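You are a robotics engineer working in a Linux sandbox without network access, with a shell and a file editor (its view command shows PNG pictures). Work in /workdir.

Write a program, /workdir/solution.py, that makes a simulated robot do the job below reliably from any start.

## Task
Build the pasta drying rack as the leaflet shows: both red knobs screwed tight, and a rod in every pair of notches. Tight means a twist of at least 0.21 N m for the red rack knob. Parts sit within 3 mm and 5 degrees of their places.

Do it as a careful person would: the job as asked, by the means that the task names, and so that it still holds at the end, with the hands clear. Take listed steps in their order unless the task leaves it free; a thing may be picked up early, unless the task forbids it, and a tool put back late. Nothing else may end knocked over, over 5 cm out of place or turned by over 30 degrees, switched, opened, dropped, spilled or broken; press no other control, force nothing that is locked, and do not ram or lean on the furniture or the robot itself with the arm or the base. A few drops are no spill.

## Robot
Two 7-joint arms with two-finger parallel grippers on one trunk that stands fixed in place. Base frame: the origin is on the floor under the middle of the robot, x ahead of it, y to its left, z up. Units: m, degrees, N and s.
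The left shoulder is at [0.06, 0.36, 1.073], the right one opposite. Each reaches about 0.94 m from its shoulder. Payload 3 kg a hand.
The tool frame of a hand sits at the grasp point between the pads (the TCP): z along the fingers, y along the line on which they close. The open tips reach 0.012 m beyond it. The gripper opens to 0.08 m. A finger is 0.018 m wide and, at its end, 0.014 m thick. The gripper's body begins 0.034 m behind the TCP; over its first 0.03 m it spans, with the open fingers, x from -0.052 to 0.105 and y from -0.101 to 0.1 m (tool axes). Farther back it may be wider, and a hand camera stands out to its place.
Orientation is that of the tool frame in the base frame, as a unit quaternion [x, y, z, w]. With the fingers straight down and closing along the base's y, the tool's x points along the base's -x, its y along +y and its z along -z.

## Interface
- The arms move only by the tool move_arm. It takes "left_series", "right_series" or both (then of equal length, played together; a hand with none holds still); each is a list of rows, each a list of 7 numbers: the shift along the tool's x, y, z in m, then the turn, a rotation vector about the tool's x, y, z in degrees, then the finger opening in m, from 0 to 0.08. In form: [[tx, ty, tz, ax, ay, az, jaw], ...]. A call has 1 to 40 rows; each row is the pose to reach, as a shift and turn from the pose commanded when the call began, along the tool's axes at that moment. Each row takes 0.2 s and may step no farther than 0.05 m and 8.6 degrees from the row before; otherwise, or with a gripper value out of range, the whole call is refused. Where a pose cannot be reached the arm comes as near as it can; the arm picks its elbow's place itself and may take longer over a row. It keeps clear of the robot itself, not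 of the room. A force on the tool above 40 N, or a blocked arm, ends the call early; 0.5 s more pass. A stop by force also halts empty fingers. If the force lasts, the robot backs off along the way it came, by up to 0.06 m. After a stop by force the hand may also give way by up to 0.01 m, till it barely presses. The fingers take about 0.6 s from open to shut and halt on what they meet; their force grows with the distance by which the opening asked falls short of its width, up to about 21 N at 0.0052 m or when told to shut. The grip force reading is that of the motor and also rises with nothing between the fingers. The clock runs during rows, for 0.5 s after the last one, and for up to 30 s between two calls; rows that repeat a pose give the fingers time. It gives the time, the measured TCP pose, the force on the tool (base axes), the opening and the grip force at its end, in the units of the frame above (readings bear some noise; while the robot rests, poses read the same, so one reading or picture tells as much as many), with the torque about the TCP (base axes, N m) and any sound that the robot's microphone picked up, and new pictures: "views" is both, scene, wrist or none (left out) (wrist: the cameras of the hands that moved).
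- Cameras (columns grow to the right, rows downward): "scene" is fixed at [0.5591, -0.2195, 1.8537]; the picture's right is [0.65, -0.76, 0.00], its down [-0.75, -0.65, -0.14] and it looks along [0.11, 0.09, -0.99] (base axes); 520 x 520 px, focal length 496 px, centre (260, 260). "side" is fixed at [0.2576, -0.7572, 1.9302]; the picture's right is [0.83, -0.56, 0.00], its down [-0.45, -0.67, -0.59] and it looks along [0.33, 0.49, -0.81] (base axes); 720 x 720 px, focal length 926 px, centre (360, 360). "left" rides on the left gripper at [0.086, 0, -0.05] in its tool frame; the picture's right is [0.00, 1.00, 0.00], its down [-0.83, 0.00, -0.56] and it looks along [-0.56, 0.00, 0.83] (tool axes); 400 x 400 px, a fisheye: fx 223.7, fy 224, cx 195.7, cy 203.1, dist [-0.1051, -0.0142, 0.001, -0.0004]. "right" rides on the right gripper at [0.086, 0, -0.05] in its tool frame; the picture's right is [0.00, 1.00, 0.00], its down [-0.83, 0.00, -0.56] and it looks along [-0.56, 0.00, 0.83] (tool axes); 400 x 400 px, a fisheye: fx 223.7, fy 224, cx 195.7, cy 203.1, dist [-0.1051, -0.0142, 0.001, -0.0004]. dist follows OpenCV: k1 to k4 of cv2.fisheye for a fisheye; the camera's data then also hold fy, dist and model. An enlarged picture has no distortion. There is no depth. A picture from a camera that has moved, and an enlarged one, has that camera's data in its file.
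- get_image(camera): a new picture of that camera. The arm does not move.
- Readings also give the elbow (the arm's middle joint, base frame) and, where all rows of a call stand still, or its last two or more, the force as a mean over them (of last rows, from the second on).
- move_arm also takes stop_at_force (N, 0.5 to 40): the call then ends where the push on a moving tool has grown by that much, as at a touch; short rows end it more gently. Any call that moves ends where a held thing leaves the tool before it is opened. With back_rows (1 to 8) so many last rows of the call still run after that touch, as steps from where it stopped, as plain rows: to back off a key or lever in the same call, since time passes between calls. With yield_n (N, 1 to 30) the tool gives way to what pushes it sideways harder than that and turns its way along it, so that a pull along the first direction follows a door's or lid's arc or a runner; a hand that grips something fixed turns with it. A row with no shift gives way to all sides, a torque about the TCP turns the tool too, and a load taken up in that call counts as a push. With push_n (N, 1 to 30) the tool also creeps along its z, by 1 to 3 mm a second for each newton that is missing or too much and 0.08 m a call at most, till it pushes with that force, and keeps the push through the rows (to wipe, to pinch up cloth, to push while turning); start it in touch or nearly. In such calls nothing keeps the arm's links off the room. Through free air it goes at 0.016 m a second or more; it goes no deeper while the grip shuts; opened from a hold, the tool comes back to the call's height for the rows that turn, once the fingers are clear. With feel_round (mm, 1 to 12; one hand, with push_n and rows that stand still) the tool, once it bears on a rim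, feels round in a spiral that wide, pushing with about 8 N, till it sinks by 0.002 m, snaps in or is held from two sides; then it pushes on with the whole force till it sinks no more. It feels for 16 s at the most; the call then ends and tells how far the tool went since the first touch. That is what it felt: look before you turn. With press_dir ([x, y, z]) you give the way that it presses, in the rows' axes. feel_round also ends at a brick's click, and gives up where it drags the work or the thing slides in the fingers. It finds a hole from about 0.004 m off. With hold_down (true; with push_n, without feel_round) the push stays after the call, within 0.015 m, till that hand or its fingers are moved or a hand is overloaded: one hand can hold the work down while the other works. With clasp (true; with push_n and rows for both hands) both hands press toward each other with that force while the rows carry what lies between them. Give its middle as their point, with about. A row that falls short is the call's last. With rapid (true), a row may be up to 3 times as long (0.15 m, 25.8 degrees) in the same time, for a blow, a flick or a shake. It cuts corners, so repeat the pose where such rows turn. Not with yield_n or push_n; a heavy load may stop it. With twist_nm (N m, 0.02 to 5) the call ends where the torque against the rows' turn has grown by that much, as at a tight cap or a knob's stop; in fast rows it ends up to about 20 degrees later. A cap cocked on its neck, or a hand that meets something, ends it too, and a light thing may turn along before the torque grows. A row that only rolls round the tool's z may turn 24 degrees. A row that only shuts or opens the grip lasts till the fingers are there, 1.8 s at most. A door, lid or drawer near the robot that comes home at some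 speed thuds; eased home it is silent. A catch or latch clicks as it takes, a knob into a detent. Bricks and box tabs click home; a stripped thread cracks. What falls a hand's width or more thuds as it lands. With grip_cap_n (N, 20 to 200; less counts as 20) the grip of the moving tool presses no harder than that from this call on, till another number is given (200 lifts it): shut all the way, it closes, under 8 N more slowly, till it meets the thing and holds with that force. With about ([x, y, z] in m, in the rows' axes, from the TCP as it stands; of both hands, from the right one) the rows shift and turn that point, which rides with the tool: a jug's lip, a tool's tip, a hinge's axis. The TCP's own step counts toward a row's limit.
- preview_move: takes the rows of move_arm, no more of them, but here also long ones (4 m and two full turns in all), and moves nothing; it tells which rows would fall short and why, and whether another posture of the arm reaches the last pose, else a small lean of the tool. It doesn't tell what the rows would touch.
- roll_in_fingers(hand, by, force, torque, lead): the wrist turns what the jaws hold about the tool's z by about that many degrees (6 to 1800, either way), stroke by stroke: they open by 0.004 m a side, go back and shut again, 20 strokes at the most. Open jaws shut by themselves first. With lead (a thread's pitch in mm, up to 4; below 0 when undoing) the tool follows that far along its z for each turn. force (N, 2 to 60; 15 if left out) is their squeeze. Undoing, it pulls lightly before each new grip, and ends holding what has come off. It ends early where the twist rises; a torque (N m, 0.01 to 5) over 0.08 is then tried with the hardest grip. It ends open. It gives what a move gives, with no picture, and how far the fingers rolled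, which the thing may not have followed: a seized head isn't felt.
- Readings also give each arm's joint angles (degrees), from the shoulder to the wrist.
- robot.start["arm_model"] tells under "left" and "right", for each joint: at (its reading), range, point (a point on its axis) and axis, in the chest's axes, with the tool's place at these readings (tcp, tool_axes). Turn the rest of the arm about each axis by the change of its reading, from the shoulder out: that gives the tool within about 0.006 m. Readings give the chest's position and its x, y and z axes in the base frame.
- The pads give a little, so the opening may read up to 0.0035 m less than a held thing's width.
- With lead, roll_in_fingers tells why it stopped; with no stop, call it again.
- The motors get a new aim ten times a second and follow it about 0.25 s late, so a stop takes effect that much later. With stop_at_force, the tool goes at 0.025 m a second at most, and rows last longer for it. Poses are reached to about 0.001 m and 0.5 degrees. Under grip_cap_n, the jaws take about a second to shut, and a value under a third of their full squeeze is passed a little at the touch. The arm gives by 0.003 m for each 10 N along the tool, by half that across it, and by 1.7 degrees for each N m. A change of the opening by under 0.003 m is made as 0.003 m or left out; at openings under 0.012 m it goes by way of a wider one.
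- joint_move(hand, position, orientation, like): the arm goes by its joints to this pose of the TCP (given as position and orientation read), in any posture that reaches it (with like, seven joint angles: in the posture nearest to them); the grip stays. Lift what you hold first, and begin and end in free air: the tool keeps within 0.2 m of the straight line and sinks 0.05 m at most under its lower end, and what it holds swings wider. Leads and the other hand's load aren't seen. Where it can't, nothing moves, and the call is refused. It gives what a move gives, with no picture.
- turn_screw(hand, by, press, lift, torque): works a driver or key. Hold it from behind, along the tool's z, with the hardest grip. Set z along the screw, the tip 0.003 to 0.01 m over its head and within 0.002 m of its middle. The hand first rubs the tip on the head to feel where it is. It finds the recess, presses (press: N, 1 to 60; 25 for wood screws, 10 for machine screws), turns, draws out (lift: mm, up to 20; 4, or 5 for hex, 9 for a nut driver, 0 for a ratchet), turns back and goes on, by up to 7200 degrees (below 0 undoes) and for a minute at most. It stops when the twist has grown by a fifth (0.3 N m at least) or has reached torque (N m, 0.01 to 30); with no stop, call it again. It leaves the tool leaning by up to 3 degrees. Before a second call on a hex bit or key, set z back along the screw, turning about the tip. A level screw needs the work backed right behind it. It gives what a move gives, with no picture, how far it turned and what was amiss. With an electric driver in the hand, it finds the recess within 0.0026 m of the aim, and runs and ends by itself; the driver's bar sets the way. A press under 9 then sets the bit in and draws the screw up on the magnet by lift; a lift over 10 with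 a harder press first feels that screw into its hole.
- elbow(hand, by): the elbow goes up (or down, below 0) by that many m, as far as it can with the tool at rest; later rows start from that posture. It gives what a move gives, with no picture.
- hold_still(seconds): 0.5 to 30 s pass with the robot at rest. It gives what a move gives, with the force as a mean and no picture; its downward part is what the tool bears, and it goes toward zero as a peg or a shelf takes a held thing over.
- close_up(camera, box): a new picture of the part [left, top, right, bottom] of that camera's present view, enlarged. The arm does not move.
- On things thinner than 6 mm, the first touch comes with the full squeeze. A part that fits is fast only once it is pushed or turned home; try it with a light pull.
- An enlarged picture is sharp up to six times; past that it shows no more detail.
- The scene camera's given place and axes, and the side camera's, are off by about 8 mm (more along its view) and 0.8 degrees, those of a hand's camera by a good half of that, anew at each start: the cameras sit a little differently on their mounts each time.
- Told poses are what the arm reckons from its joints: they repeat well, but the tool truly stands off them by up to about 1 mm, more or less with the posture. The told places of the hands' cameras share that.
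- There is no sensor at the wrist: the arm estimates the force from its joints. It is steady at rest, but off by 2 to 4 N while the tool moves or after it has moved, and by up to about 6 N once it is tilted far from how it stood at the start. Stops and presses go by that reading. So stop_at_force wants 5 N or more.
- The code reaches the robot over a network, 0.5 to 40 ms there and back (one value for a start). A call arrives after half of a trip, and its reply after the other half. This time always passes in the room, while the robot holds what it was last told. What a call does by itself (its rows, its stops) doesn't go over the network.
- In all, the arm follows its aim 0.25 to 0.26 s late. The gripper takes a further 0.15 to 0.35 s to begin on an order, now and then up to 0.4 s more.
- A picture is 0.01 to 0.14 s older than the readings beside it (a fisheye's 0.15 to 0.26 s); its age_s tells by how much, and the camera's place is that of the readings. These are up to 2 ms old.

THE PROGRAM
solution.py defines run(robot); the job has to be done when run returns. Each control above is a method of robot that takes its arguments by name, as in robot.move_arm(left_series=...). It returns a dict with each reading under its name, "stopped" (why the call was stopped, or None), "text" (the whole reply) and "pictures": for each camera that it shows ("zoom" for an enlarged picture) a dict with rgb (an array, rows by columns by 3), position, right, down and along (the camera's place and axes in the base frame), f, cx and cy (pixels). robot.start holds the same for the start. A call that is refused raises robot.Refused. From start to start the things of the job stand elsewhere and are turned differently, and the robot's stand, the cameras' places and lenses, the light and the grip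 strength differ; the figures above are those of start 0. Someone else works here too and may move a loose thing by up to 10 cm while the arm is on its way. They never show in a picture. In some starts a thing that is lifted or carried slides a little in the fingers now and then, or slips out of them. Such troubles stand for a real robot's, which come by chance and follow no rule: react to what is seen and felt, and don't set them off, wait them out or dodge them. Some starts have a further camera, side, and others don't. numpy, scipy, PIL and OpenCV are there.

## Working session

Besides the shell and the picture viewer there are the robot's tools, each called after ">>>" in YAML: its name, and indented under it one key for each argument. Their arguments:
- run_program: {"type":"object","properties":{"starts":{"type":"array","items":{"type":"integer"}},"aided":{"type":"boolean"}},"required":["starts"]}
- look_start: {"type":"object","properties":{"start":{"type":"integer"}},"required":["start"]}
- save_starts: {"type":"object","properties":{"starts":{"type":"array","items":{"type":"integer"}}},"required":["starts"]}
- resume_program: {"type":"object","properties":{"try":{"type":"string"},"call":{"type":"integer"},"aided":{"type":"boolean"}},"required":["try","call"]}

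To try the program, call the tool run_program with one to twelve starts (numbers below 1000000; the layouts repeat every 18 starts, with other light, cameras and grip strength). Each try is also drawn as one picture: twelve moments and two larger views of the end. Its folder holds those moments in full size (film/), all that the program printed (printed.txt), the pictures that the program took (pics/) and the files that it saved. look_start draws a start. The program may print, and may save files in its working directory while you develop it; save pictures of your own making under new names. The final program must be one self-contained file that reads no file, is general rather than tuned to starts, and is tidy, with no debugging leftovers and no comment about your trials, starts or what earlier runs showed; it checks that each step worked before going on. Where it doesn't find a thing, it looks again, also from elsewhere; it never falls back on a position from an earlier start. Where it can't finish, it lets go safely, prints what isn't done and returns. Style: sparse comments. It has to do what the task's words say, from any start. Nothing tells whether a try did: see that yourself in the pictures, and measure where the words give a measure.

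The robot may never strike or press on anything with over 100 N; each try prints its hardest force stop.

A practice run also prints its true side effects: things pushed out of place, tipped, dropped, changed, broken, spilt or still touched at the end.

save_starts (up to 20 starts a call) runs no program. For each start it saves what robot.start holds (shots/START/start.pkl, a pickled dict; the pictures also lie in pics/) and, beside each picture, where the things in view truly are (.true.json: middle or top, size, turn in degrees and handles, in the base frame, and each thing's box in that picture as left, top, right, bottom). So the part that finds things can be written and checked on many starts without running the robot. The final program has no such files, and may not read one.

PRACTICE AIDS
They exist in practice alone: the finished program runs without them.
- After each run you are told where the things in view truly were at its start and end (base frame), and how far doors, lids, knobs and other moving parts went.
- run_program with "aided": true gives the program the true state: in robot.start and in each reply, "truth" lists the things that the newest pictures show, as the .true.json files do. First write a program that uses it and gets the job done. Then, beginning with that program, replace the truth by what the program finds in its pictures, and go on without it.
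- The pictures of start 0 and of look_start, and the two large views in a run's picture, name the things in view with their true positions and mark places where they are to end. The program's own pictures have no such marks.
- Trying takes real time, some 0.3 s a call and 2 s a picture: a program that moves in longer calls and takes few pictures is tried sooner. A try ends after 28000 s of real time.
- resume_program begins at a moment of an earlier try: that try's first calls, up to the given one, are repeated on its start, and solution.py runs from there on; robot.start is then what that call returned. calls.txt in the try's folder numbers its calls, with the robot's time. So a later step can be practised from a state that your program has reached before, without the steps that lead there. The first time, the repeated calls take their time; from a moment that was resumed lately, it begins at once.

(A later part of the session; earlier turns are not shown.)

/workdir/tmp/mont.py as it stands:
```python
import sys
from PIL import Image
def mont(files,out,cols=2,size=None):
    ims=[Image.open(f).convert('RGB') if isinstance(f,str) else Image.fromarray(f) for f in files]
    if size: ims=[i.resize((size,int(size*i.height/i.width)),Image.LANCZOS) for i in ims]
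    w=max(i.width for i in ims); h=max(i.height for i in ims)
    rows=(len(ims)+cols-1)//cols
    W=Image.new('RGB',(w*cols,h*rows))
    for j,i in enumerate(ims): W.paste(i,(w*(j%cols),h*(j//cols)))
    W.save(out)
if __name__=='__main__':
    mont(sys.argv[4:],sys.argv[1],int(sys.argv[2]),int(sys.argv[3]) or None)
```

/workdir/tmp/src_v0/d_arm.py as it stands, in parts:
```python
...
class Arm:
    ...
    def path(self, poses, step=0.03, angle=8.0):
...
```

```bash
cd /workdir && cat src/d_arm.py dev/bench0.py dev/lib.py dev/mk.sh
```

```text
# ---------------------------------------------------------------- the arms

DOWN = np.diag([-1.0, 1.0, -1.0, 1.0])
HAND = np.vstack([
    skin((-0.02, -0.099, -0.062), (0.02, 0.099, -0.034), 0.012),
    skin((-0.028, -0.101, -0.11), (0.028, 0.101, -0.07), 0.018),
    skin((-0.032, 0.04, -0.15), (0.032, 0.095, -0.11), 0.018),
    skin((-0.053, -0.02, -0.088), (-0.026, 0.02, -0.046), 0.014),
    skin((0.03, -0.006, -0.095), (0.09, 0.006, -0.068), 0.014),
    apply(shift(0.086, 0, -0.05) @ turn(y=-34), skin((-0.013, -0.013, -0.026), (0.013, 0.013, 0), 0.013)),
    *[ring(0.047, z, 18) for z in np.arange(-0.11, -0.3, -0.02)]])
FINGER_POINTS = np.array([(x * wide, y * thick, z) for x in (-1, -0.5, 0, 0.5, 1) for y in (0, 0.5, 1)
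                          for z, wide, thick in [(0.012, 0.009, 0.014), (0.006, 0.009, 0.015), (0, 0.009, 0.016),
                                                 (-0.008, 0.009, 0.019), (-0.02, 0.011, 0.026)]])
WRIST = 0.06 * unit(skin((-1, -1, -1), (1, 1, 1), 0.5))


def hand_pose(point, yaw, lean=0.0, roll=0.0):
    """Fingers down at yaw; lean tips them away from the camera's side, roll about the camera's direction."""
    return flat(*point, yaw) @ turn(y=-lean) @ turn(x=roll) @ DOWN


class Arm:
    def __init__(self, bench, side):
        self.bench, self.side, self.sign = bench, side, 1 if side == "left" else -1
        start = bench.robot.start
        chest = np.array(start["chest position"])
        self.shoulder = chest + np.array(start["arm_model"][side]["point"][0]) @ np.array(start["chest axes"])
        self.lens = start["pictures"][side]
        camera = shift(*self.lens["position"])
        camera[:3, :3] = Rotation.from_matrix(np.c_[self.lens["right"], self.lens["down"], self.lens["along"]]).as_matrix()
        self.mount = inverse(self.tool) @ camera
        self.opening = min(self.gap, 0.08)
        self.load = self.grasp = None

    def reading(self, name):
        return self.bench.readings[f"{self.side}_{name}"]

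    @property
    def tool(self):
        pose = shift(*self.reading("position"))
        pose[:3, :3] = Rotation.from_quat(self.reading("orientation")).as_matrix()
        return pose

    @property
    def gap(self):
        return self.reading("finger_gap")

    @property
    def carried(self):
        return Part(self.load.shape, self.tool @ self.grasp)

    def bearing(self, point):
        return heading(point - self.shoulder)

    def wrist(self, tool):
        axis = tool[:3, 2]
        hub = tool[:3, 3] - 0.207 * axis
        back = self.shoulder - hub
        return hub + 0.088 * unit(back - (back @ axis) * axis)

    def slack(self, tool):
        """How much farther the arm could stretch at this pose."""
        return 0.719 - np.linalg.norm(self.wrist(tool) - self.shoulder)

    def coordinates(self, tool):
        """Position, swing and spin of the tool; the spin is unwound about the middle of the last joint's range."""
        axis = np.cross([0, 0, -1.0], tool[:3, 2])
        swing = unit(axis) * np.degrees(np.arctan2(np.linalg.norm(axis), -tool[2, 2]))
        middle = self.bearing(tool[:3, 3]) - 45 * self.sign
        spin = heading((turn(*-swing) @ tool @ DOWN)[:3, 0])
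        return np.r_[tool[:3, 3], swing, middle + (spin - middle + 180) % 360 - 180]

    def winding(self, tool):
        return abs(self.coordinates(tool)[6] - self.bearing(tool[:3, 3]) + 45 * self.sign)

    def reaches(self, tool, slack=0.008):
        return self.slack(tool) > slack and self.winding(tool) < 152

    def path(self, poses, step=0.03, angle=8.0):
        rows = []
        for one, other in itertools.pairwise(map(self.coordinates, poses)):
            change = other - one
            count = max(np.linalg.norm(change[:3]) / step, (np.linalg.norm(change[3:6]) + abs(change[6])) / angle)
            for c in np.linspace(one, other, max(1, int(np.ceil(count))) + 1)[1:]:
                rows.append(shift(*c[:3]) @ turn(*c[3:6]) @ turn(z=c[6]) @ DOWN)
        return rows

    def series(self, rows):
        back = inverse(self.tool)
        return {f"{self.side}_series": [[*map(float, untwist(back @ row)), float(self.opening)] for row in rows]}

    def body(self, tool, opening):
        finger = FINGER_POINTS + (0, opening / 2, 0)
        return np.vstack([apply(tool, np.vstack([finger, finger * (1, -1, 1), HAND])), WRIST + self.wrist(tool)])

    def possible(self, poses):
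        """Whether the robot itself finds that it can go along these poses."""
        rows = self.path([self.tool, *poses], 0.1, 45)
        return len(rows) > 40 or "short" not in self.bench.call("preview_move", **self.series(rows))["text"]

    def move(self, *poses, step=0.03, angle=8.0, **options):
        """Straight moves; tells whether a touch that was asked for ended them."""
        rows = self.path([self.tool, *poses], step, angle)
        for first in range(0, len(rows), 40):
            reply = self.bench.call("move_arm", **self.series(rows[first:first + 40]), **options)
            if reply["stopped"] and "as much as was asked" in reply["stopped"]:
                return True
            if reply["stopped"] or "out of reach" in reply["text"]:
                raise Setback(f"{self.side} hand: {reply['stopped'] or 'out of reach'}")
        return False

    def grip(self, opening):
        self.opening = opening
        self.bench.call("move_arm", **self.series([self.tool]))
        return self.gap

    def rest(self):
        self.bench.call("hold_still", seconds=0.5)

    def fisheye(self, points):
        seen = apply(inverse(self.tool @ self.mount), points)
        angle = np.arctan2(np.hypot(seen[:, 0], seen[:, 1]), seen[:, 2]).clip(max=0.9)
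        radius = angle * np.polyval([*self.lens["dist"][::-1], 1], angle ** 2) * self.lens["f"]
        return unit(seen[:, :2]) * radius[:, None] + (self.lens["cx"], self.lens["cy"])

    def look(self, points=None, margin=6):
        """An enlarged picture of these points, or a wide one."""
        centre = np.array([self.lens["cx"], self.lens["cy"]])
        widest = 0.56 * self.lens["f"]
        half = widest
        if points is not None:
            spots = self.fisheye(np.atleast_2d(points))
            half = np.clip(np.ptp(spots, axis=0).max() / 2 + margin, 30, widest)
            room = 0.72 * self.lens["f"] - half
            centre = centre + ((spots.min(axis=0) + spots.max(axis=0)) / 2 - centre).clip(-room, room)
        reply = self.bench.call("close_up", camera=self.side, box=[*map(float, centre - half), *map(float, centre + half)])
        fingers = [Part(FINGER, self.tool @ turn(z=side) @ shift(y=self.gap / 2)) for side in (0, 180)]
        return View(reply["pictures"]["zoom"], self.tool, self.mount, fingers)

    def vantage(self, point, distance, yaw, lean=0.0, roll=0.0):
        """The tool pose whose camera looks straight at point."""
        tool = hand_pose((0, 0, 0), yaw, lean, roll)
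        return shift(*(point - apply(tool @ self.mount, (0, 0, distance)))) @ tool


import pickle, os
np.set_printoptions(suppress=True, linewidth=200, precision=4)
MM=np.array([1e3,1e3,1e3,1,1,1])
class Bench0:
    def __init__(self, robot):
        self.robot, self.readings, self.log, self.n = robot, robot.start, [], 0
        if robot.start['clock']>0.5:
            old=pickle.load(open('/workdir/tmp/state.pkl','rb'))
            now=robot.start; robot.start=old['start']; self.readings=old['start']
            self.left, self.right = Arm(self, "left"), Arm(self, "right")
            self.readings=robot.hold_still(seconds=.5); self.state=old['state']
            for a in (self.left,self.right):
                a.mount=self.state.get('mount'+a.side,a.mount); a.opening=min(.08,a.gap) if a.reading('grasp_force')<10 else 0
        else:
            self.left, self.right = Arm(self, "left"), Arm(self, "right"); self.state={}
    def call(self, name, **a):
        reply = getattr(self.robot, name)(**a); self.n+=1
        if "left_position" in reply: self.readings = reply
        self.reply = reply
        if name not in ('close_up','preview_move','get_image') and self.verbose and (name!='hold_still' or self.verbose>1):
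            h = a.get('hand') or ('right' if 'right_series' in a else 'left')
            print(self.n, name, h[0], {k:v for k,v in a.items() if 'series' not in k} or '', 't',reply['clock'], reply[h+'_position'], 'F', reply[h+'_contact_force'], 'T', reply[h+'_torque'], 'gap', reply[h+'_finger_gap'], reply[h+'_grasp_force'])
            for l in reply['text'].split('\n'):
                if l and not l.startswith(('left_','right_','chest','clock','left joints','right joints','stops so','truth')): print('   >>', l[:260])
        return reply
    verbose = True
    def truth(self, name, camera='scene'):
        return [t for t in self.call('get_image',camera=camera).get('truth',[]) if name in t['name']]
    def show(self, *names, camera='scene'):
        for t in self.truth('',camera):
            if any(n in t['name'] for n in names): print('   TRUE', t['name'], t['centre'], t['yaw'], t['tilt'])
    def keep(self, tag, v, *parts):
        self.log.append(dict(tag=tag, pic=dict(rgb=v.rgb,f=v.f,cx=v.centre[0]+.5,cy=v.centre[1]+.5), tool=v.tool, mount=inverse(v.tool)@v.camera, screens=[s.pose for s in v.screens], parts=[(p.shape.name,p.pose) for p in parts])); return v
    def calibrate(self, arm, base):
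        B=base.pose[:3,3]; az=arm.bearing(B); vs=[]; vb,self.verbose=self.verbose,False
        for yaw,lean in [(-180,-36),(-90,0),(0,10)]:
            p=arm.vantage(B,.36,az+arm.sign*yaw,lean); p[2,3]=max(p[2,3],1.0)
            while not arm.reaches(p,.015): p=shift(*-.01*unit(B-arm.shoulder)*[1,1,0])@p
            arm.move(p); arm.rest(); vs.append(arm.look(base.corners))
        arm.mount,pose,w=solve_mount(base,vs,arm.mount); self.verbose=vb
        self.state['mount'+arm.side]=arm.mount
        return Part(BASE,pose)
def true_parts(things):
    P={}
    for t in things:
        c=np.array(t['centre']); n=t['name']
        if 'base' in n: P.setdefault('base',[]).append(Part(BASE,flat(*c,t['yaw'])@shift(z=.015)))
        if 'upright' in n: P.setdefault('upright',[]).append(Part(UPRIGHT,flat(*c,t['yaw'])@shift(z=-.0795)))
        if 'rail' in n: P.setdefault('rail',[]).append(Part(RAIL,flat(*c,t['yaw']+90)@turn(x=t['tilt'])@shift(z=-.009)))
        if 'knob' in n: P.setdefault('knob',[]).append(Part(KNOB,flat(*c,t['yaw'])@turn(x=t['tilt'])@shift(z=-.011)))
        if 'drying rod' in n: P.setdefault('rod',[]).append(Part(ROD,flat(*c,t['yaw'])@turn(x=t['tilt'])))
    return P
def run(robot):
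    first=robot.start
    b = Bench0(robot)
    try: main(b, robot)
    except Setback as e: print('SETBACK', e)
    finally:
        pickle.dump(b.log, open('log.pkl','wb'))
        pickle.dump(dict(start=robot.start,state=b.state), open('state.pkl','wb'))
import pickle, json, glob, sys, time, os
sys.path.insert(0,'/workdir/tmp')
from mont import mont
for f in sorted(glob.glob('/workdir/src/[a-z]_*.py')): exec(compile(open(f).read(), f, 'exec'))
np.set_printoptions(suppress=True, linewidth=200, precision=4)
def views_of(path):
    out=[]
    for e in pickle.load(open(path,'rb')):
        if 'pic' not in e: continue
        v=View(e['pic'],e['tool'],e['mount'],[Part(FINGER,p) for p in e['screens']]); v.tag=e['tag']; v.mount=e['mount']; v.entry=e; out.append(v)
    return out
def truth_of(start):
    T={}
    j=json.load(open(f'/workdir/shots/{start}/pics/000_scene.true.json'))
    for t in (j if isinstance(j,list) else j['things']): T.setdefault(t['name'],[]).append(t)
    return T
def overlay(view, parts, scale=2, screens=None, colours=None):
    im=cv2.resize(view.rgb,None,fx=scale,fy=scale,interpolation=cv2.INTER_CUBIC)
    for k,p in enumerate(parts):
        pts,w,m=p.shape.edges(apply(inverse(p.pose),view.eye),3/view.f)
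        pts=apply(p.pose,pts); ok=view.shows(pts,parts if screens is None else [p,*screens])
        c=(colours or [(0,255,0),(0,255,255),(255,0,255),(60,60,255)]); c=c[k%len(c)]
        for u in (view.project(pts[ok])+.5)*scale-.5:
            x,y=np.rint(u).astype(int)
            if 0<=x<im.shape[1] and 0<=y<im.shape[0]: im[y,x]=c
    return im
SH={s.name:s for s in (BASE,BOARD,TRAY,RAIL,UPRIGHT,KNOB,ROD)}
def sheet(path,out='/workdir/tmp/a.png',sel=None,cols=4,size=500,draw=True):
    V=views_of(path)
    if sel is not None: V=[V[i] for i in sel]
    ims=[]
    for v in V:
        im=overlay(v,[Part(SH[n],p) for n,p in v.entry.get('parts',[])] if draw else [],size/v.rgb.shape[1])
        cv2.putText(im,str(v.tag),(4,16),0,.55,(255,255,255),1); ims.append(im)
    mont(ims,out,cols,size)
#!/bin/sh
cd /workdir; cat src/a_geo.py src/b_see.py src/d_arm.py dev/bench0.py dev/$1.py > solution.py; python3 -m py_compile solution.py
```

```bash
cd /workdir && for f in e6 e7 e8 e9 e10 e11 e12; do echo "#### $f"; cat dev/$f.py; done; cat tmp/t7.py tmp/t10.py tmp/mont.py
```

```text
#### e6
def main(b, robot):
    P=true_parts(robot.start['truth']); L,R=b.left,b.right
    b.verbose=False
    for a in (L,R):
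        p=a.tool[:3,3]; a.move(hand_pose((min(p[0],.6),p[1],1.07),0))
    R.move(hand_pose((.5,-.45,1.07),0))
    base=b.calibrate(L,P['base'][0]); b.state['base']=base.pose
    b.verbose=True
    holes=sorted([base.pose@shift(x=s*HOLE_X) for s in (-1,1)],key=lambda h:h[1,3])
    ups=sorted(P['upright'],key=lambda u:u.pose[0,3])
    b.state['ups']=[]
    for up,hole in zip(ups,holes):
        yaw=(heading(up.pose[:3,0])+45)%90-45
        g=hand_pose(apply(up.pose,(0,0,.146)),yaw,20)
        L.move(shift(-.06,0,.09)@g); L.grip(.05); L.rest()
        v=L.look(up.corners); up2,s=fit(up,[v],[.003,.003,.001,.3,.3,3]); b.keep('up',v,up2)
        print('upright fit',untwist(inverse(up.pose)@up2.pose)*MM,s)
        yaw=(heading(up2.pose[:3,0])+45)%90-45
        g=hand_pose(apply(up2.pose,(0,0,.146)),yaw,20)
        L.move(shift(z=.06)@g,g); L.grip(0)
        L.load=up2; L.grasp=inverse(L.tool)@up2.pose
        L.move(shift(z=.06)@L.tool)
        hy=(heading(hole[:3,0])+45+20)%90-45-20
        U=flat(*up2.pose[:3,3],yaw); L.grasp=inverse(g)@U
        goal=flat(*hole[:3,3],hy)
        L.move(shift(z=.05)@goal@inverse(L.grasp))
        L.move(shift(z=.026)@goal@inverse(L.grasp)); L.rest()
        for it in range(2):
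            held=L.carried
            v1=L.look(held.corners); v2=L.look(apply(held.pose,block((-.012,-.012,-.035),(.012,.012,.01))))
            held2,s=fit(held,[v1,v2],[.001,.001,.001,1,1,1],frame=L.tool)
            b2,s2=fit(base,[v1,v2],[.001,.001,.0001,.01,.01,.2],screens=[held2])
            b.keep('held',v1,held2,b2); b.keep('held',v2,held2,b2)
            print('held',untwist(inverse(held.pose)@held2.pose)*MM,s,'base',untwist(inverse(base.pose)@b2.pose)*MM,s2)
            L.grasp=inverse(L.tool)@held2.pose
            goal2=b2.pose@inverse(base.pose)@goal
            print('off',untwist(inverse(goal2)@held2.pose)*MM)
            L.move(shift(z=.023)@goal2@inverse(L.grasp)); L.rest()
        L.move(shift(z=-.004)@goal2@inverse(L.grasp),step=.004,stop_at_force=10)
        print('in',untwist(inverse(goal2)@L.carried.pose)*MM)
        L.move(shift(z=-.012)@L.tool,step=.003,stop_at_force=20)
        print('in',untwist(inverse(goal2)@L.carried.pose)*MM)
        b.show('upright','base')
        L.grip(.05); L.move(shift(z=.07)@L.tool)
        b.show('upright','base')
        b.state['ups'].append(goal2)
#### e7
def main(b, robot):
    L,R=b.left,b.right
    P=true_parts(pickle.load(open('/workdir/shots/5/start.pkl','rb')).get('truth') or __import__('json').load(open('/workdir/shots/5/pics/000_scene.true.json'))['things'])
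    base=Part(BASE,b.state['base']); ups=[Part(UPRIGHT,p) for p in b.state['ups']]
    rail=P['rail'][0]
    yaw=(heading(rail.pose[:3,0])+90)%180-90
    rail=Part(RAIL,flat(*rail.pose[:3,3],yaw))
    g=hand_pose(apply(rail.pose,(0,0,.016)),yaw,8)
    L.move(shift(z=.05)@L.tool, shift(-.03,0,.22)@g); L.rest()
    v=L.look(rail.corners); r2,s=fit(rail,[v],[.003,.003,.001,.3,.3,2]); b.keep('rail',v,r2); print('rail',untwist(inverse(rail.pose)@r2.pose)*MM,s)
    g=hand_pose(apply(r2.pose,(0,0,.016)),heading(r2.pose[:3,0]),8)
    L.move(shift(z=.05)@g); L.rest()
    v=L.look(apply(r2.pose,block((-.06,-.013,0),(.06,.013,.018)))); r3,s=fit(r2,[v],[.002,.002,.001,.3,.3,1]); b.keep('rail',v,r3); print('rail',untwist(inverse(rail.pose)@r3.pose)*MM,s)
    g=hand_pose(apply(r3.pose,(0,0,.016)),heading(r3.pose[:3,0]),8)
    L.move(g); L.grip(0); L.load=r3; L.grasp=inverse(L.tool)@r3.pose
    L.move(shift(z=.22)@L.tool)
    up=ups[1]; goal=up.pose@shift(z=SHOULDER_Z)
    L.move(goal@shift(0,.035,.04)@inverse(L.grasp)); L.rest()
    held=L.carried
    v1=L.look(); v2=L.look(apply(held.pose,block((-.03,-.013,0),(.03,.013,.018)))); v3=L.look(apply(up.pose,block((-.012,-.012,.13),(.012,.012,.18))))
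    h2,s=fit(held,[v1,v2],[.001,.001,.001,1,1,1],frame=L.tool); print('held',untwist(inverse(held.pose)@h2.pose)*MM,s)
    u2,s=fit(up,[v1,v3],[.001,.001,.0005,.5,.5,2],frame=up.pose,screens=[h2]); print('up',untwist(inverse(up.pose)@u2.pose)*MM,s, untwist(inverse(goal)@u2.pose@shift(z=SHOULDER_Z))*MM)
    for v in (v1,v2,v3): b.keep('mount',v,h2,u2)
    L.grasp=inverse(L.tool)@h2.pose; goal=flat(*apply(u2.pose,(0,0,SHOULDER_Z+.017)),heading(u2.pose[:3,0]))@shift(z=-.017)
    L.move(goal@shift(z=.037)@inverse(L.grasp)); L.move(goal@shift(z=.021)@inverse(L.grasp),step=.008)
    print('off',untwist(inverse(goal)@L.carried.pose)*MM)
    L.move(goal@shift(z=-.004)@inverse(L.grasp),step=.004,stop_at_force=10)
    print('in',untwist(inverse(goal)@L.carried.pose)*MM)
    b.show('rail','upright')
    L.grip(.05); L.move(shift(z=.06)@L.tool); L.rest()
    rail=Part(RAIL,goal)
    v=L.look(apply(goal,block((-.03,-.013,0),(.03,.013,.03)))); r2,s=fit(rail,[v],[.001,.001,.001,.5,.5,1],screens=[u2]); b.keep('on',v,r2,u2); print('rail',untwist(inverse(rail.pose)@r2.pose)*MM,s)
    # knob
    k=P['knob'][0]
    g=hand_pose(apply(k.pose,(0,0,.016)),-60,0)
    L.move(shift(z=.2)@g,shift(z=.05)@g); L.rest()
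    v=L.look(k.corners); k2,s=fit(k,[v],[.002,.002,.0005,.1,.1,.1]); b.keep('knob',v,k2); print('knob',untwist(inverse(k.pose)@k2.pose)*MM,s)
    g=hand_pose(apply(k2.pose,(0,0,.016)),-60,0)
    L.move(g); L.grip(0); L.load=k2; L.grasp=inverse(L.tool)@k2.pose
    L.move(shift(z=.22)@L.tool)
    stud=apply(u2.pose,(0,0,STUD_Z))
    T=hand_pose(stud+[0,0,.016+.02],-60,0)
    L.move(T); L.rest()
    held=L.carried
    v1=L.look(np.vstack([held.corners,stud-[0,0,.02]]))
    h2,s=fit(held,[v1],[.001,.001,.001,1,1,1],frame=L.tool); print('held',untwist(inverse(held.pose)@h2.pose)*MM,s)
    u3,s=fit(u2,[v1],[.001,.001,.0002,.3,.3,1],frame=u2.pose,screens=[h2,r2]); print('up',untwist(inverse(u2.pose)@u3.pose)*MM,s)
    b.keep('kn',v1,h2,u3,r2)
    L.grasp=inverse(L.tool)@h2.pose
    stud=apply(u3.pose,(0,0,STUD_Z))
    L.move(shift(*(stud+[0,0,.003]-L.carried.pose[:3,3]))@L.tool)
    print('off',(L.carried.pose[:3,3]-stud)*1e3)
    L.move(shift(*(stud+[0,0,-.015]-L.carried.pose[:3,3]))@L.tool,step=.003,stop_at_force=6)
    print('in',(L.carried.pose[:3,3]-stud)*1e3)
    b.show('knob','rail','base')
    print(L.reading('joint angles'))
    b.state.update(rail=r2.pose,up=u3.pose,grasp=L.grasp)
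    b.call('roll_in_fingers',hand='left',by=1800,force=15,torque=.3,lead=1.0)
    print('in',(L.carried.pose[:3,3]-stud)*1e3); print(L.reading('joint angles'))
    b.show('knob','rail','base')
#### e8
def main(b, robot):
    L,R=b.left,b.right
    b.verbose=False
    print([t for t in b.truth('knob','left')])
    def rep(t): 
        txt=b.reply['text']; A=b.truth('','scene')
        print(t,'q7',L.reading('joint angles')[6],[(t['centre'],t['yaw'],t['tilt']) for t in A if ('knob' in t['name'] or 'rail' in t['name']) and t['centre'][2]>.8 or 'base' in t['name']],L.reading('contact_force'),L.reading('torque')[2], L.gap, [l[:150] for l in txt.split('\n') if 'heard' in l or 'stopped' in l or 'mean t' in l or 'stroke' in l])
    b.call('move_arm',left_series=[[0,0,0,0,0,-20*(j+1),.04] for j in range(4)]); rep('back')
    b.call('move_arm',left_series=[[0,0,0,0,0,0,0]]); rep('shut')
    for i in range(14):
        b.call('move_arm',left_series=[[0,0,0,0,0,2 if i<8 else 8,0]]*3); rep('turn')
    print(b.readings['text'])
    b.call('move_arm',left_series=[[0,0,0,0,0,0,0.04]]); rep('open')
#### e9
def main(b, robot):
    L,R=b.left,b.right; L.opening=.05
    P=true_parts(__import__('json').load(open('/workdir/shots/5/pics/000_scene.true.json'))['things'])
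    b.verbose=False
    rail=P['rail'][1]
    yaw=(heading(rail.pose[:3,0])+90)%180-90
    c=rail.middle
    L.move(shift(z=.05)@L.tool,hand_pose(c+[-.03,0,.26],yaw,8)); L.rest()
    v=L.look(rail.corners); best=[]
    for s in (90,-90):
        r=Part(RAIL,flat(*c,yaw)@turn(x=s)@shift(z=-.009)); r2,sc=fit(r,[v],[.003,.003,.001,.3,.3,2]); best.append((sc,s,r2))
    sc,s,rail=max(best,key=lambda t:t[0]); b.keep('side',v,rail)
    yaw=heading(rail.pose[:3,0]); c=rail.middle
    g=hand_pose(c+[0,0,.018],yaw,0)
    L.grip(.032); L.move(shift(z=.05)@g,g); print(L.grip(0)); L.load=rail; L.grasp=inverse(L.tool)@rail.pose
    L.move(shift(z=.04)@L.tool)
    put=hand_pose((.72,.58,g[2,3]),0)
    L.move(shift(z=.04)@put); L.move(shift(z=-.003)@put,step=.005,stop_at_force=6); rail=L.carried; L.grip(.035); L.move(shift(z=.04)@L.tool)
    b.show('rail',camera='left')
    n=rail.pose[:3,2]*[1,1,0]; c=rail.middle*[1,1,0]+[0,0,.74]
    yaw=heading(n); yaw=(yaw+90+30)%180-90-30
    L.grip(.016)
    pivot=c-n*.009
    def at(a,back=0):
        r=np.hypot(.018,.026); t=np.arctan2(.026,.018)+np.radians(a)
        return hand_pose(pivot+n*(r*np.cos(t)+.009+back)+[0,0,r*np.sin(t)+.012-.006],yaw)
    L.move(shift(z=.03)@at(0,.006),at(0,.006))
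    b.verbose=True
    L.move(*[at(a) for a in range(0,60,5)])
    b.verbose=False
    L.move(shift(z=.08)@L.tool); L.rest()
    b.show('rail',camera='left')
    b.keep('tipped',L.look())
    # knob upside down at .605,.363
    k=P['knob'][1]; c=k.middle
    g=hand_pose(c+[0,0,.006],-170,0)
    L.grip(.045); L.move(shift(z=.08)@g); L.rest(); v=L.look(k.corners); k,s=fit(k,[v],[.002,.002,.0005,.1,.1,.1]); b.keep('k',v,k); c=k.middle
    L.move(shift(z=.04)@hand_pose(c+[0,0,.006],-170,0),hand_pose(c+[0,0,.006],-170,0)); print(L.grip(0)); L.move(shift(z=.05)@L.tool)
    put=hand_pose((.68,.68,c[2]+.006),-170,0); L.move(shift(z=.05)@put); L.move(shift(z=-.003)@put,step=.005,stop_at_force=6); L.grip(.045);  L.move(shift(z=.05)@L.tool)
    b.show('knob',camera='left')
#### e10
def main(b, robot):
    L,R=b.left,b.right; L.opening=.045
    b.verbose=False
    c=np.array([.68,.68,.751])
    yaw=-165
    def see(tag,guess):
        L.rest(); v=L.look(guess.corners,12); k,s=fit(guess,[v],[.002,.002,.001,3,3,3]); b.keep(tag,v,k)
        print(tag,k.middle,k.pose[:3,2],s,L.gap,L.reading('joint angles')); return k
    k=see('k',Part(KNOB,shift(*c)@turn(x=180)@shift(z=-.011)))
    for step in range(2):
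        p=apply(k.pose,(0,0,.013)); p[2]=.7575
        g=hand_pose(p,yaw,25); print('slack',L.slack(g))
        if step==0: L.move(shift(z=.04)@g)
        L.move(g); k=see('before',k); L.grip(0); L.load=k; L.grasp=inverse(L.tool)@k.pose
        k=see('held',L.carried); L.grasp=inverse(L.tool)@k.pose
        put=hand_pose(p,yaw,-47)
        L.move(shift(z=.012)@g,shift(z=.012)@put)
        k=see('turned',L.carried); L.grasp=inverse(L.tool)@k.pose
        low=apply(k.pose,KNOB.points)[:,2].min()-.74
        print(L.move(shift(z=-low-.001)@L.tool,step=.004,stop_at_force=6),L.tool[:3,3],L.reading('contact_force'))
        k=L.carried
        L.grip(.036)
        a=k.pose[:3,2]
        if step==0: a=unit(a*[1,1,0]); m=k.middle*[1,1,0]+[0,0,.754]
        else: a=np.array([0,0,1.]); m=k.middle*[1,1,0]+[0,0,.751]
        P=shift(*m); P[:3,:3]=Rotation.align_vectors([a],[[0,0,1]])[0].as_matrix()
        k=see('released',Part(KNOB,P@shift(z=-.011)))
        L.move(shift(z=.004)@L.tool)
    L.move(shift(z=.05)@L.tool); see('end',k)
#### e11
def main(b, robot):
    L,R=b.left,b.right; L.opening=.045
    b.verbose=False
    P=true_parts(__import__('json').load(open('/workdir/shots/5/pics/000_scene.true.json'))['things'])
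    base=Part(BASE,b.state['base']); ups=[Part(UPRIGHT,p) for p in b.state['ups']]
    L.move(shift(z=.1)@L.tool); L.move(hand_pose((.66,.6,1.0),0))
    rails=[]
    for rail,up in [(Part(RAIL,flat(.722,.598,.74,0)),ups[0]),(Part(RAIL,flat(.795,.447,.756,-9)),ups[1])]:
        yaw=heading(rail.pose[:3,0]); g=hand_pose(apply(rail.pose,(0,0,.016)),yaw,8)
        L.move(shift(z=.22)@g,shift(z=.05)@g); L.rest()
        v=L.look(apply(rail.pose,block((-.06,-.013,0),(.06,.013,.018)))); r3,s=fit(rail,[v],[.002,.002,.001,.3,.3,1])
        g=hand_pose(apply(r3.pose,(0,0,.017)),heading(r3.pose[:3,0]),8)
        L.move(g); L.grip(0); L.load=r3; L.grasp=inverse(L.tool)@r3.pose
        L.move(shift(z=.22)@L.tool)
        goal=up.pose@shift(z=.15)
        L.move(goal@shift(0,.035,.06)@inverse(L.grasp),goal@shift(0,.035,.04)@inverse(L.grasp)); L.rest()
        held=L.carried
        v1=L.look(); v2=L.look(apply(held.pose,block((-.03,-.013,0),(.03,.013,.018)))); v3=L.look(apply(up.pose,block((-.012,-.012,.13),(.012,.012,.18))))
        h2,s=fit(held,[v1,v2],[.001,.001,.001,1,1,1],frame=L.tool)
        u2,s=fit(up,[v1,v3],[.001,.001,.0005,.1,.1,2],frame=up.pose,screens=[h2])
        L.grasp=inverse(L.tool)@h2.pose; goal=flat(*apply(u2.pose,(0,0,.15+.017)),heading(u2.pose[:3,0]))@shift(z=-.017)
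        L.move(goal@shift(z=.037)@inverse(L.grasp)); L.move(goal@shift(z=.021)@inverse(L.grasp),step=.008)
        L.move(goal@shift(z=-.004)@inverse(L.grasp),step=.004,stop_at_force=10)
        print('in',untwist(inverse(goal)@L.carried.pose)*MM); rails.append(L.carried)
        L.grip(.045); L.move(shift(z=.07)@L.tool)
    L.move(hand_pose((.55,.5,1.05),0))
    base=b.calibrate(R,base); b.state['rails']=[r.pose for r in rails]
    rods=sorted(P['rod'],key=lambda r:r.pose[0,3])
    for yaw,lean,pt,d,tag in [(14,0,rods[3].middle,.3,'all'),(104,-20,rods[3].middle,.3,'all'),(14,0,apply(rods[0].pose,(0,0,.1)),.16,'end'),(14,20,apply(rods[0].pose,(0,0,.1)),.16,'end'),(104,-34,apply(rods[0].pose,(0,0,.1)),.16,'end'),(104,-34,apply(rods[0].pose,(0,0,-.1)),.16,'end')]:
        R.move(R.vantage(pt,d,yaw,lean)); R.rest(); b.keep(tag,R.look() if tag=='all' else R.look(pt+block([-.022]*3,[.022]*3)),*rods[:3])
#### e12
def main(b, robot):
    L,R=b.left,b.right
    b.verbose=False
    for a in (L,R):
        p=a.tool[:3,3]; a.move(hand_pose((min(p[0],.6),p[1],1.07),0))
    L.move(hand_pose((.5,.45,1.07),0))
    def now():
        for cam in ('scene','side'):
            t=true_parts(b.truth('base',cam))
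            if t: return t['base'][0].pose
    base=true_parts(robot.start['truth'])['base'][0].pose
    base=flat(*base[:3,3],(heading(base[:3,0])+90)%180-90)
    def push(arm,spot,n,motion,opening,lean,rise,flip=0):
        nonlocal base
        P=apply(base,(*spot,0)); N=base[:3,:3]@[*n,0]
        T=hand_pose((0,0,0),heading(N)+flip,lean)
        f=apply(T,FINGER_POINTS); low=f[:,2].min()
        z=.745-low; inside=f[f[:,2]+z<.772]
        T=shift(*(P-N*(inside@N).max())[:2],z)@T
        print('slack %.3f'%arm.slack(T),'lean',lean,'rise',rise)
        arm.grip(opening); arm.move(shift(0,0,.2)@T,shift(*-.008*N[:2],.04)@T,shift(*-.008*N)@T)
        ways=[shift(z=rise*(i+1)/len(motion))@base@m@inverse(base)@T for i,m in enumerate(motion)]
        arm.move(T); F=[]
        for w in ways:
            st=arm.move(w,step=.005,angle=1.5,stop_at_force=20); F.append((*np.round(base[:3,:3].T@arm.reading('contact_force')).astype(int).tolist(),round((arm.tool[2,3]-z)*1e3)))
            if st: break
        print('  ',F)
        arm.move(shift(*-.006*(base@motion[-1])[:3,:3]@[*n,0])@arm.tool); arm.move(shift(z=.2)@arm.tool); 
        arm.move(hand_pose((.5,arm.sign*.4,1.05),0))
        new=now(); 
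        if (new[:3,0]@(base@motion[-1])[:3,0])<0: new=new@turn(z=180)
        print('   wanted',(untwist(motion[-1])*MM)[[0,1,5]].round(),'got',(untwist(inverse(base)@new)*MM)[[0,1,5]].round(),'now',new[:2,3],heading(new[:3,0])); base=new
    arc=lambda cx,cy,a:[shift(cx,cy)@turn(z=t)@shift(-cx,-cy) for t in np.linspace(0,a,6)[1:]]
    line=lambda x,y:[shift(x*t,y*t) for t in np.linspace(0,1,6)[1:]]
    push(R,(-.055,-.07),(0,1),arc(.2,0,-15),.08,0,0)
    push(L,(-.055,.07),(0,-1),arc(.2,0,15),.08,0,.008)
    push(R,(-.03,-.07),(0,1),line(-.02,.05),.08,0,.004)
    push(L,(-.03,.07),(0,-1),line(-.025,-.05),.08,-15,.008)
    push(R,(-.03,-.07),(0,1),line(-.025,.05),.08,15,.008)
exec(open('/workdir/dev/lib.py').read())
for s in range(18):
    T=truth_of(s); f=lambda t:'(%d,%d,%d y%d t%d)'%(*np.rint(np.array(t['centre'])*1000),t['yaw'],t['tilt'])
    st=pickle.load(open(f'shots/{s}/start.pkl','rb'))
    print(s,'B',*map(f,T['pasta rack base']),'P',*map(f,T.get('pasta rack parts board',[])),'U',*['(%d,%d)'%tuple(np.array(t['centre'][:2])*1000) for t in T['pasta rack upright']],'R',*map(f,T['notched rail']),'K',*map(f,T['red rack knob']),'rod',np.mean([t['centre'] for t in T['drying rod']],axis=0)[:2].round(2),T['drying rod'][0]['yaw']%180, np.round(st['chest position'],3))
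exec(open('/workdir/dev/lib.py').read())
ims=[]
for s in (0,1,2,3,4,5,7,8):
    V=views_of(f'runs/008_start{s}/log.pkl'); T=truth_of(s)
    b=T['pasta rack base'][0]; base=Part(BASE,flat(*(np.array(b['centre'])+[0,0,.015]),b['yaw']))
    for side in ('left','right'):
        vs=[v for v in V if v.tag=='cal'+side]
        m,p,w=solve_mount(base,vs,vs[0].mount)
        for v in V:
            if v.tag==side[0].upper(): v.camera=v.tool@m; v.screens=v.screens+[Part(PALM,v.tool)]
    t=time.time()
    S=Survey([v for v in V if v.tag in 'LR'],.74)
    def rep(name,key,found,off=0):
        out=[]
        for x,y,yaw in found:
            d=[(np.hypot(x-t['centre'][0],y-t['centre'][1]),wrap(yaw-t['yaw']-off,180)) for t in T.get(key,[])] or [(9,0)]
            e=min(d); out.append('%d/%d'%(e[0]*1e3,e[1]) if e[0]<.03 else '(%.2f,%.2f)'%(x,y))
        print('  ',name,out)
    print(s)
    rep('base','pasta rack base',S.bars('wood',.77,.24,.14,3))
    rep('board','pasta rack parts board',S.bars('dark',.756,.27,.2,3),90)
    rep('tray','rod board',S.bars('stained',.748,.25,.25,3))
    rep('rail','notched rail',S.bars('brown',.768,.244,.026,4),90)
    rep('knob','red rack knob',S.bars('red',.765,.024,.024,4))
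    rep('rod','drying rod',S.bars('wood',.76,.233,.01,11),90)
    rep('post','pasta rack upright',S.posts(4))
    print('  t',time.time()-t)
    if s in (0,5,7):
        for c,z in [('table',.74),('wood',.765),('dark',.756),('brown',.768),('red',.765)]: ims.append(np.dstack([np.uint8(S.plan(c,z)*255)]*3).transpose(1,0,2)[::-1])
cv2.imwrite('tmp/a.png',cv2.resize(np.hstack(ims),None,fx=.46,fy=.46,interpolation=cv2.INTER_AREA))
import sys
from PIL import Image
def mont(files,out,cols=2,size=None):
    ims=[Image.open(f).convert('RGB') if isinstance(f,str) else Image.fromarray(f) for f in files]
    if size: ims=[i.resize((size,int(size*i.height/i.width)),Image.LANCZOS) for i in ims]
    w=max(i.width for i in ims); h=max(i.height for i in ims)
    rows=(len(ims)+cols-1)//cols
    W=Image.new('RGB',(w*cols,h*rows))
    for j,i in enumerate(ims): W.paste(i,(w*(j%cols),h*(j//cols)))
    W.save(out)
if __name__=='__main__':
    mont(sys.argv[4:],sys.argv[1],int(sys.argv[2]),int(sys.argv[3]) or None)
```

```bash
cd /workdir && python3 tmp/t7.py; ls runs; python3 - <<'E'
import json
j=json.load(open('/workdir/shots/0/pics/000_scene.true.json'))
for t in (j if isinstance(j,list) else j['things']): print(t)
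E
```

```text
0 B (736,-28,755 y82 t0) P (757,280,752 y-94 t0) U (837,214) (768,219) R (732,366,765 y94 t0) (757,292,765 y-94 t0) K (683,143,751 y153 t180) (752,152,753 y-162 t90) rod [ 0.77 -0.4 ] 15.0 [-0.     0.     1.073]
1 B (749,98,755 y105 t0) P U (845,344) (779,368) R (809,495,765 y-110 t0) (789,441,765 y-110 t0) K (671,324,751 y94 t180) (744,314,753 y-23 t90) rod [ 0.77 -0.22] 170.0 [ 0.    -0.     1.073]
2 B (790,103,755 y-3 t0) P U (789,264) (719,265) R (705,395,765 y-91 t0) (705,337,765 y-91 t0) K (644,183,751 y-28 t180) (626,293,767 y-125 t0) rod [ 0.76 -0.33] 178.0 [0.    0.    1.073]
3 B (801,142,755 y-42 t0) P U (810,384) (742,398) R (739,546,765 y90 t0) (697,480,765 y-102 t0) K (695,330,751 y-32 t180) (698,432,767 y65 t0) rod [ 0.77 -0.18] 172.0 [0.    0.    1.073]
4 B (789,89,755 y-95 t0) P (748,374,752 y-88 t0) U (835,317) (765,314) R (697,433,765 y-91 t0) (748,386,765 y-88 t0) K (682,276,767 y27 t0) (625,292,767 y98 t0) rod [ 0.77 -0.31] 170.0 [0.    0.    1.073]
5 B (726,48,755 y-99 t0) P (783,378,752 y-99 t0) U (857,305) (788,316) R (795,447,765 y-99 t0) (737,263,753 y-101 t90) K (693,344,767 y-122 t0) (605,363,751 y-57 t180) rod [ 0.77 -0.29] 14.0 [ 0.    -0.     1.073]
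6 B (734,121,755 y-137 t0) P U (854,374) (784,373) R (768,503,765 y-90 t0) (705,453,765 y93 t0) K (677,292,751 y-148 t180) (664,373,767 y-90 t0) rod [ 0.77 -0.24] 179.0 [-0.     0.     1.073]
7 B (738,110,755 y-164 t0) P (770,380,752 y-90 t0) U (855,320) (785,320) R (850,508,753 y-79 t90) (684,401,765 y79 t0) K (667,294,767 y78 t0) (776,242,751 y157 t180) rod [ 0.77 -0.27] 0.0 [-0.    -0.     1.073]
8 B (766,-6,755 y-146 t0) P (773,320,752 y-88 t0) U (860,263) (790,261) R (690,445,749 y95 t0) (773,332,765 y-88 t0) K (715,184,753 y139 t90) (654,235,767 y18 t0) rod [ 0.77 -0.32] 0.0 [0.    0.    1.073]
9 B (781,-1,755 y48 t0) P (738,320,752 y-95 t0) U (818,253) (748,259) R (822,434,749 y-98 t0) (638,423,765 y9 t0) K (700,254,767 y32 t0) (644,192,751 y10 t180) rod [ 0.77 -0.35] 5.0 [0.    0.    1.073]
10 B (781,-66,755 y138 t0) P (751,282,752 y-90 t0) U (836,222) (766,222) R (835,370,765 y73 t0) (751,294,765 y-90 t0) K (701,221,767 y-90 t0) (785,142,751 y62 t180) rod [ 0.77 -0.37] 177.0 [ 0.    -0.     1.073]
11 B (783,102,755 y27 t0) P U (855,370) (785,370) R (770,500,765 y-90 t0) (770,442,765 y-90 t0) K (720,370,767 y-90 t0) (637,380,767 y78 t0) rod [ 0.77 -0.23] 179.0 [-0.     0.     1.073]
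12 B (756,21,755 y-110 t0) P U (855,320) (785,320) R (765,486,764 y73 t18) (786,391,765 y-93 t0) K (726,241,751 y106 t180) (599,311,751 y-18 t180) rod [ 0.77 -0.27] 0.0 [ 0.    -0.     1.073]
13 B (785,88,755 y-30 t0) P (770,430,752 y-90 t0) U (855,370) (785,370) R (797,514,765 y76 t0) (770,442,765 y-90 t0) K (821,288,751 y164 t180) (622,323,751 y-113 t0) rod [ 0.77 -0.25] 1.0 [-0.    -0.     1.073]
14 B (783,-31,755 y157 t0) P U (820,222) (750,220) R (753,370,765 y-99 t0) (734,292,765 y-89 t0) K (685,219,767 y-89 t0) (630,217,767 y-89 t0) rod [ 0.77 -0.37] 1.0 [-0.     0.     1.073]
15 B (806,81,755 y140 t0) P U (854,318) (784,324) R (780,455,765 y-95 t0) (775,397,765 y-95 t0) K (658,363,767 y74 t0) (781,266,753 y-138 t90) rod [ 0.77 -0.3 ] 174.0 [-0.     0.     1.073]
16 B (705,31,755 y-35 t0) P (762,372,752 y-88 t0) U (849,314) (779,312) R (760,442,765 y-88 t0) (761,384,765 y-88 t0) K (829,235,751 y-156 t180) (675,212,753 y50 t90) rod [ 0.77 -0.28] 0.0 [-0.    -0.     1.073]
17 B (734,119,755 y-8 t0) P U (820,314) (750,317) R (811,436,765 y87 t0) (664,375,765 y90 t0) K (697,297,767 y-26 t0) (633,298,767 y62 t0) rod [ 0.77 -0.28] 1.0 [0.    0.    1.073]
002_start0
003_start0
004_start0
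005_start0
006_start0
007_start0
008_start0
008_start1
008_start2
008_start3
008_start4
008_start5
008_start6
008_start7
008_start8
009_start5
010_start5
011_start5
012_start5
013_start5
014_start5
015_start5
016_start5
017_start5
018_start5
019_start14
020_start14
{'name': 'pasta rack base', 'centre': [0.736, -0.028, 0.755], 'size': [0.24, 0.14, 0.03], 'yaw': 82.0, 'tilt': 0, 'foot_top_z': [0.74, 0.77], 'box': [202, 148, 316, 265]}
{'name': 'pasta rack upright', 'centre': [0.837, 0.214, 0.843], 'size': [0.022, 0.022, 0.199], 'yaw': -94.0, 'tilt': 0, 'foot_top_z': [0.744, 0.943], 'box': [192, 65, 214, 113]}
{'name': 'notched rail', 'centre': [0.732, 0.366, 0.765], 'size': [0.026, 0.244, 0.018], 'yaw': 94.0, 'tilt': 0, 'foot_top_z': [0.756, 0.774], 'box': [92, 54, 166, 144]}
{'name': 'pasta rack upright', 'centre': [0.768, 0.219, 0.843], 'size': [0.022, 0.022, 0.199], 'yaw': -94.0, 'tilt': 0, 'foot_top_z': [0.744, 0.943], 'box': [167, 89, 193, 133]}
{'name': 'notched rail', 'centre': [0.757, 0.292, 0.765], 'size': [0.026, 0.244, 0.018], 'yaw': -94.0, 'tilt': 0, 'foot_top_z': [0.756, 0.774], 'box': [117, 70, 195, 152]}
{'name': 'drying rod', 'centre': [0.669, -0.424, 0.76], 'size': [0.015, 0.015, 0.233], 'yaw': -165.0, 'tilt': 90, 'foot_top_z': [0.751, 0.768], 'box': [328, 320, 429, 373]}
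{'name': 'drying rod', 'centre': [0.697, -0.416, 0.76], 'size': [0.015, 0.015, 0.233], 'yaw': 15.0, 'tilt': 90, 'foot_top_z': [0.751, 0.768], 'box': [333, 308, 434, 361]}
{'name': 'drying rod', 'centre': [0.727, -0.409, 0.76], 'size': [0.015, 0.015, 0.233], 'yaw': -165.0, 'tilt': 90, 'foot_top_z': [0.751, 0.768], 'box': [339, 295, 440, 348]}
{'name': 'drying rod', 'centre': [0.756, -0.401, 0.76], 'size': [0.015, 0.015, 0.233], 'yaw': -165.0, 'tilt': 90, 'foot_top_z': [0.751, 0.768], 'box': [345, 283, 446, 335]}
{'name': 'drying rod', 'centre': [0.785, -0.393, 0.76], 'size': [0.015, 0.015, 0.233], 'yaw': -165.0, 'tilt': 90, 'foot_top_z': [0.751, 0.768], 'box': [351, 270, 451, 322]}
{'name': 'drying rod', 'centre': [0.814, -0.386, 0.76], 'size': [0.015, 0.015, 0.233], 'yaw': -165.0, 'tilt': 90, 'foot_top_z': [0.751, 0.768], 'box': [357, 258, 457, 310]}
{'name': 'drying rod', 'centre': [0.842, -0.378, 0.76], 'size': [0.015, 0.015, 0.233], 'yaw': 15.0, 'tilt': 90, 'foot_top_z': [0.751, 0.768], 'box': [362, 247, 462, 298]}
{'name': 'drying rod', 'centre': [0.872, -0.37, 0.76], 'size': [0.015, 0.015, 0.233], 'yaw': -165.0, 'tilt': 90, 'foot_top_z': [0.751, 0.768], 'box': [368, 234, 468, 285]}
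{'name': 'red rack knob', 'centre': [0.683, 0.143, 0.751], 'size': [0.029, 0.029, 0.022], 'yaw': 153.0, 'tilt': 180, 'foot_top_z': [0.74, 0.762], 'box': [180, 170, 194, 184]}
{'name': 'red rack knob', 'centre': [0.752, 0.152, 0.753], 'size': [0.029, 0.029, 0.022], 'yaw': -162.0, 'tilt': 90, 'foot_top_z': [0.734, 0.772], 'box': [198, 146, 211, 159]}
{'name': 'pasta rack parts board', 'centre': [0.757, 0.28, 0.752], 'size': [0.2, 0.27, 0.024], 'yaw': -94.0, 'tilt': 0, 'foot_top_z': [0.74, 0.764], 'box': [105, 50, 235, 186]}
```

View /workdir/start0/pics/000_side.png

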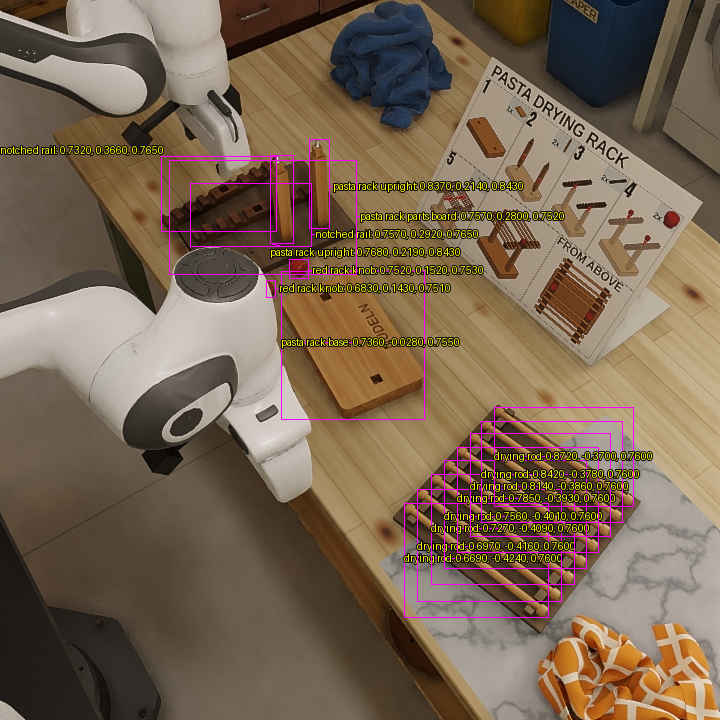

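```bash
cd /workdir && for r in runs/01[0-8]*; do python3 - "$r" <<'E'
import sys,pickle,os
p=sys.argv[1]+'/log.pkl'
if os.path.exists(p): print(sys.argv[1],[e['tag'] for e in pickle.load(open(p,'rb'))])
E
done; cat tmp/sheet.py; tail -n 30 runs/012_start5/printed.txt | cut -c1-260
```

```text
runs/010_start5 ['rail', 'rail', 'mount', 'mount', 'mount', 'on', 'knob', 'kn']
runs/011_start5 []
runs/012_start5 [0, 1, 2, 3, 4, 5, 6, 7, 8, 9, 10, 11, 12]
runs/013_start5 []
runs/014_start5 []
runs/015_start5 ['side']
runs/016_start5 ['side', 'tipped', 'k']
runs/017_start5 ['k', 'before', 'held', 'turned', 'released', 'before', 'held', 'turned', 'released', 'end']
runs/018_start5 ['all', 'all', 'end', 'end', 'end', 'end']
exec(open('/workdir/dev/lib.py').read())
a=sys.argv
sheet(a[1]+'/log.pkl',sel=eval(a[2]) if len(a)>2 and a[2]!='-' else None,cols=int(a[3]) if len(a)>3 else 4,size=int(a[4]) if len(a)>4 else 500,draw=len(a)<6)
0 stud [0.1 0. ] rail [-0.3  0.1] before [-1.48 -0.31 -1.8 ] after [-1.85 -0.06 -1.1 ] False [0.6, 1.9, 5.0]
1 stud [0.1 0.1] rail [-0.6  0.2] before [-1.36 -1.79 -1.6 ] after [-1.6  -1.58 -1.1 ] True [0.7, -1.4, 0.7]
2 stud [ 0.  -0.1] rail [-0.3  0.2] before [ 0.71  1.05 -2.31] after [0.61 1.22 2.  ] False [1.1, 0.9, 1.4]
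3 stud [0.  0.1] rail [-0.5  0.1] before [ 0.3   0.94 -2.11] after [0.51 0.59 3.29] False [0.6, 1.0, 1.9]
4 stud [0.  0.2] rail [-0.3  0.5] before [ 1.53  0.57 -2.11] after [1.31 0.55 3.09] False [-0.3, 0.0, 1.0]
5 stud [0.1 0.3] rail [-0.1  0.8] before [-1.75 -0.38 -1.9 ] after [-1.7  -0.47 -1.  ] True [-0.9, 0.8, 0.2]
6 stud [0.1 0.3] rail [0.1 0.8] before [-1.82  0.62 -1.4 ] after [-2.01  0.74 -0.9 ] True [-0.4, 0.9, 1.6]
7 stud [0.1 0.1] rail [0.  0.6] before [-1.44  0.08 -2.5 ] after [-1.12 -0.09 -1.1 ] True [1.7, -1.2, 1.0]
8 stud [0.  0.2] rail [0.1 0.6] before [-0.5   0.65 -1.8 ] after [-0.7  1.  -1. ] True [1.3, 0.9, 2.7]
9 stud [0.1 0.3] rail [0.  0.7] before [ 0.37 -0.76 -2.01] after [ 0.52 -0.8   2.89] False [0.0, 0.5, 2.0]
10 stud [0.  0.2] rail [0.2 0.7] before [-0.04 -2.34 -1.61] after [-0.72 -1.74 -0.91] False [0.5, -0.2, 4.9]
11 stud [0.1 0. ] rail [0.1 0.7] before [-0.19  0.42 -2.6 ] after [ 0.15  1.43 -0.9 ] True [1.0, 0.9, 0.1]
12 stud [0.1 0.3] rail [0.4 0.8] before [-1.28 -0.34 -3.  ] after [-1.55 -0.27 -1.  ] True [0.7, -0.3, 1.4]
SETBACK the upright is not in view
```

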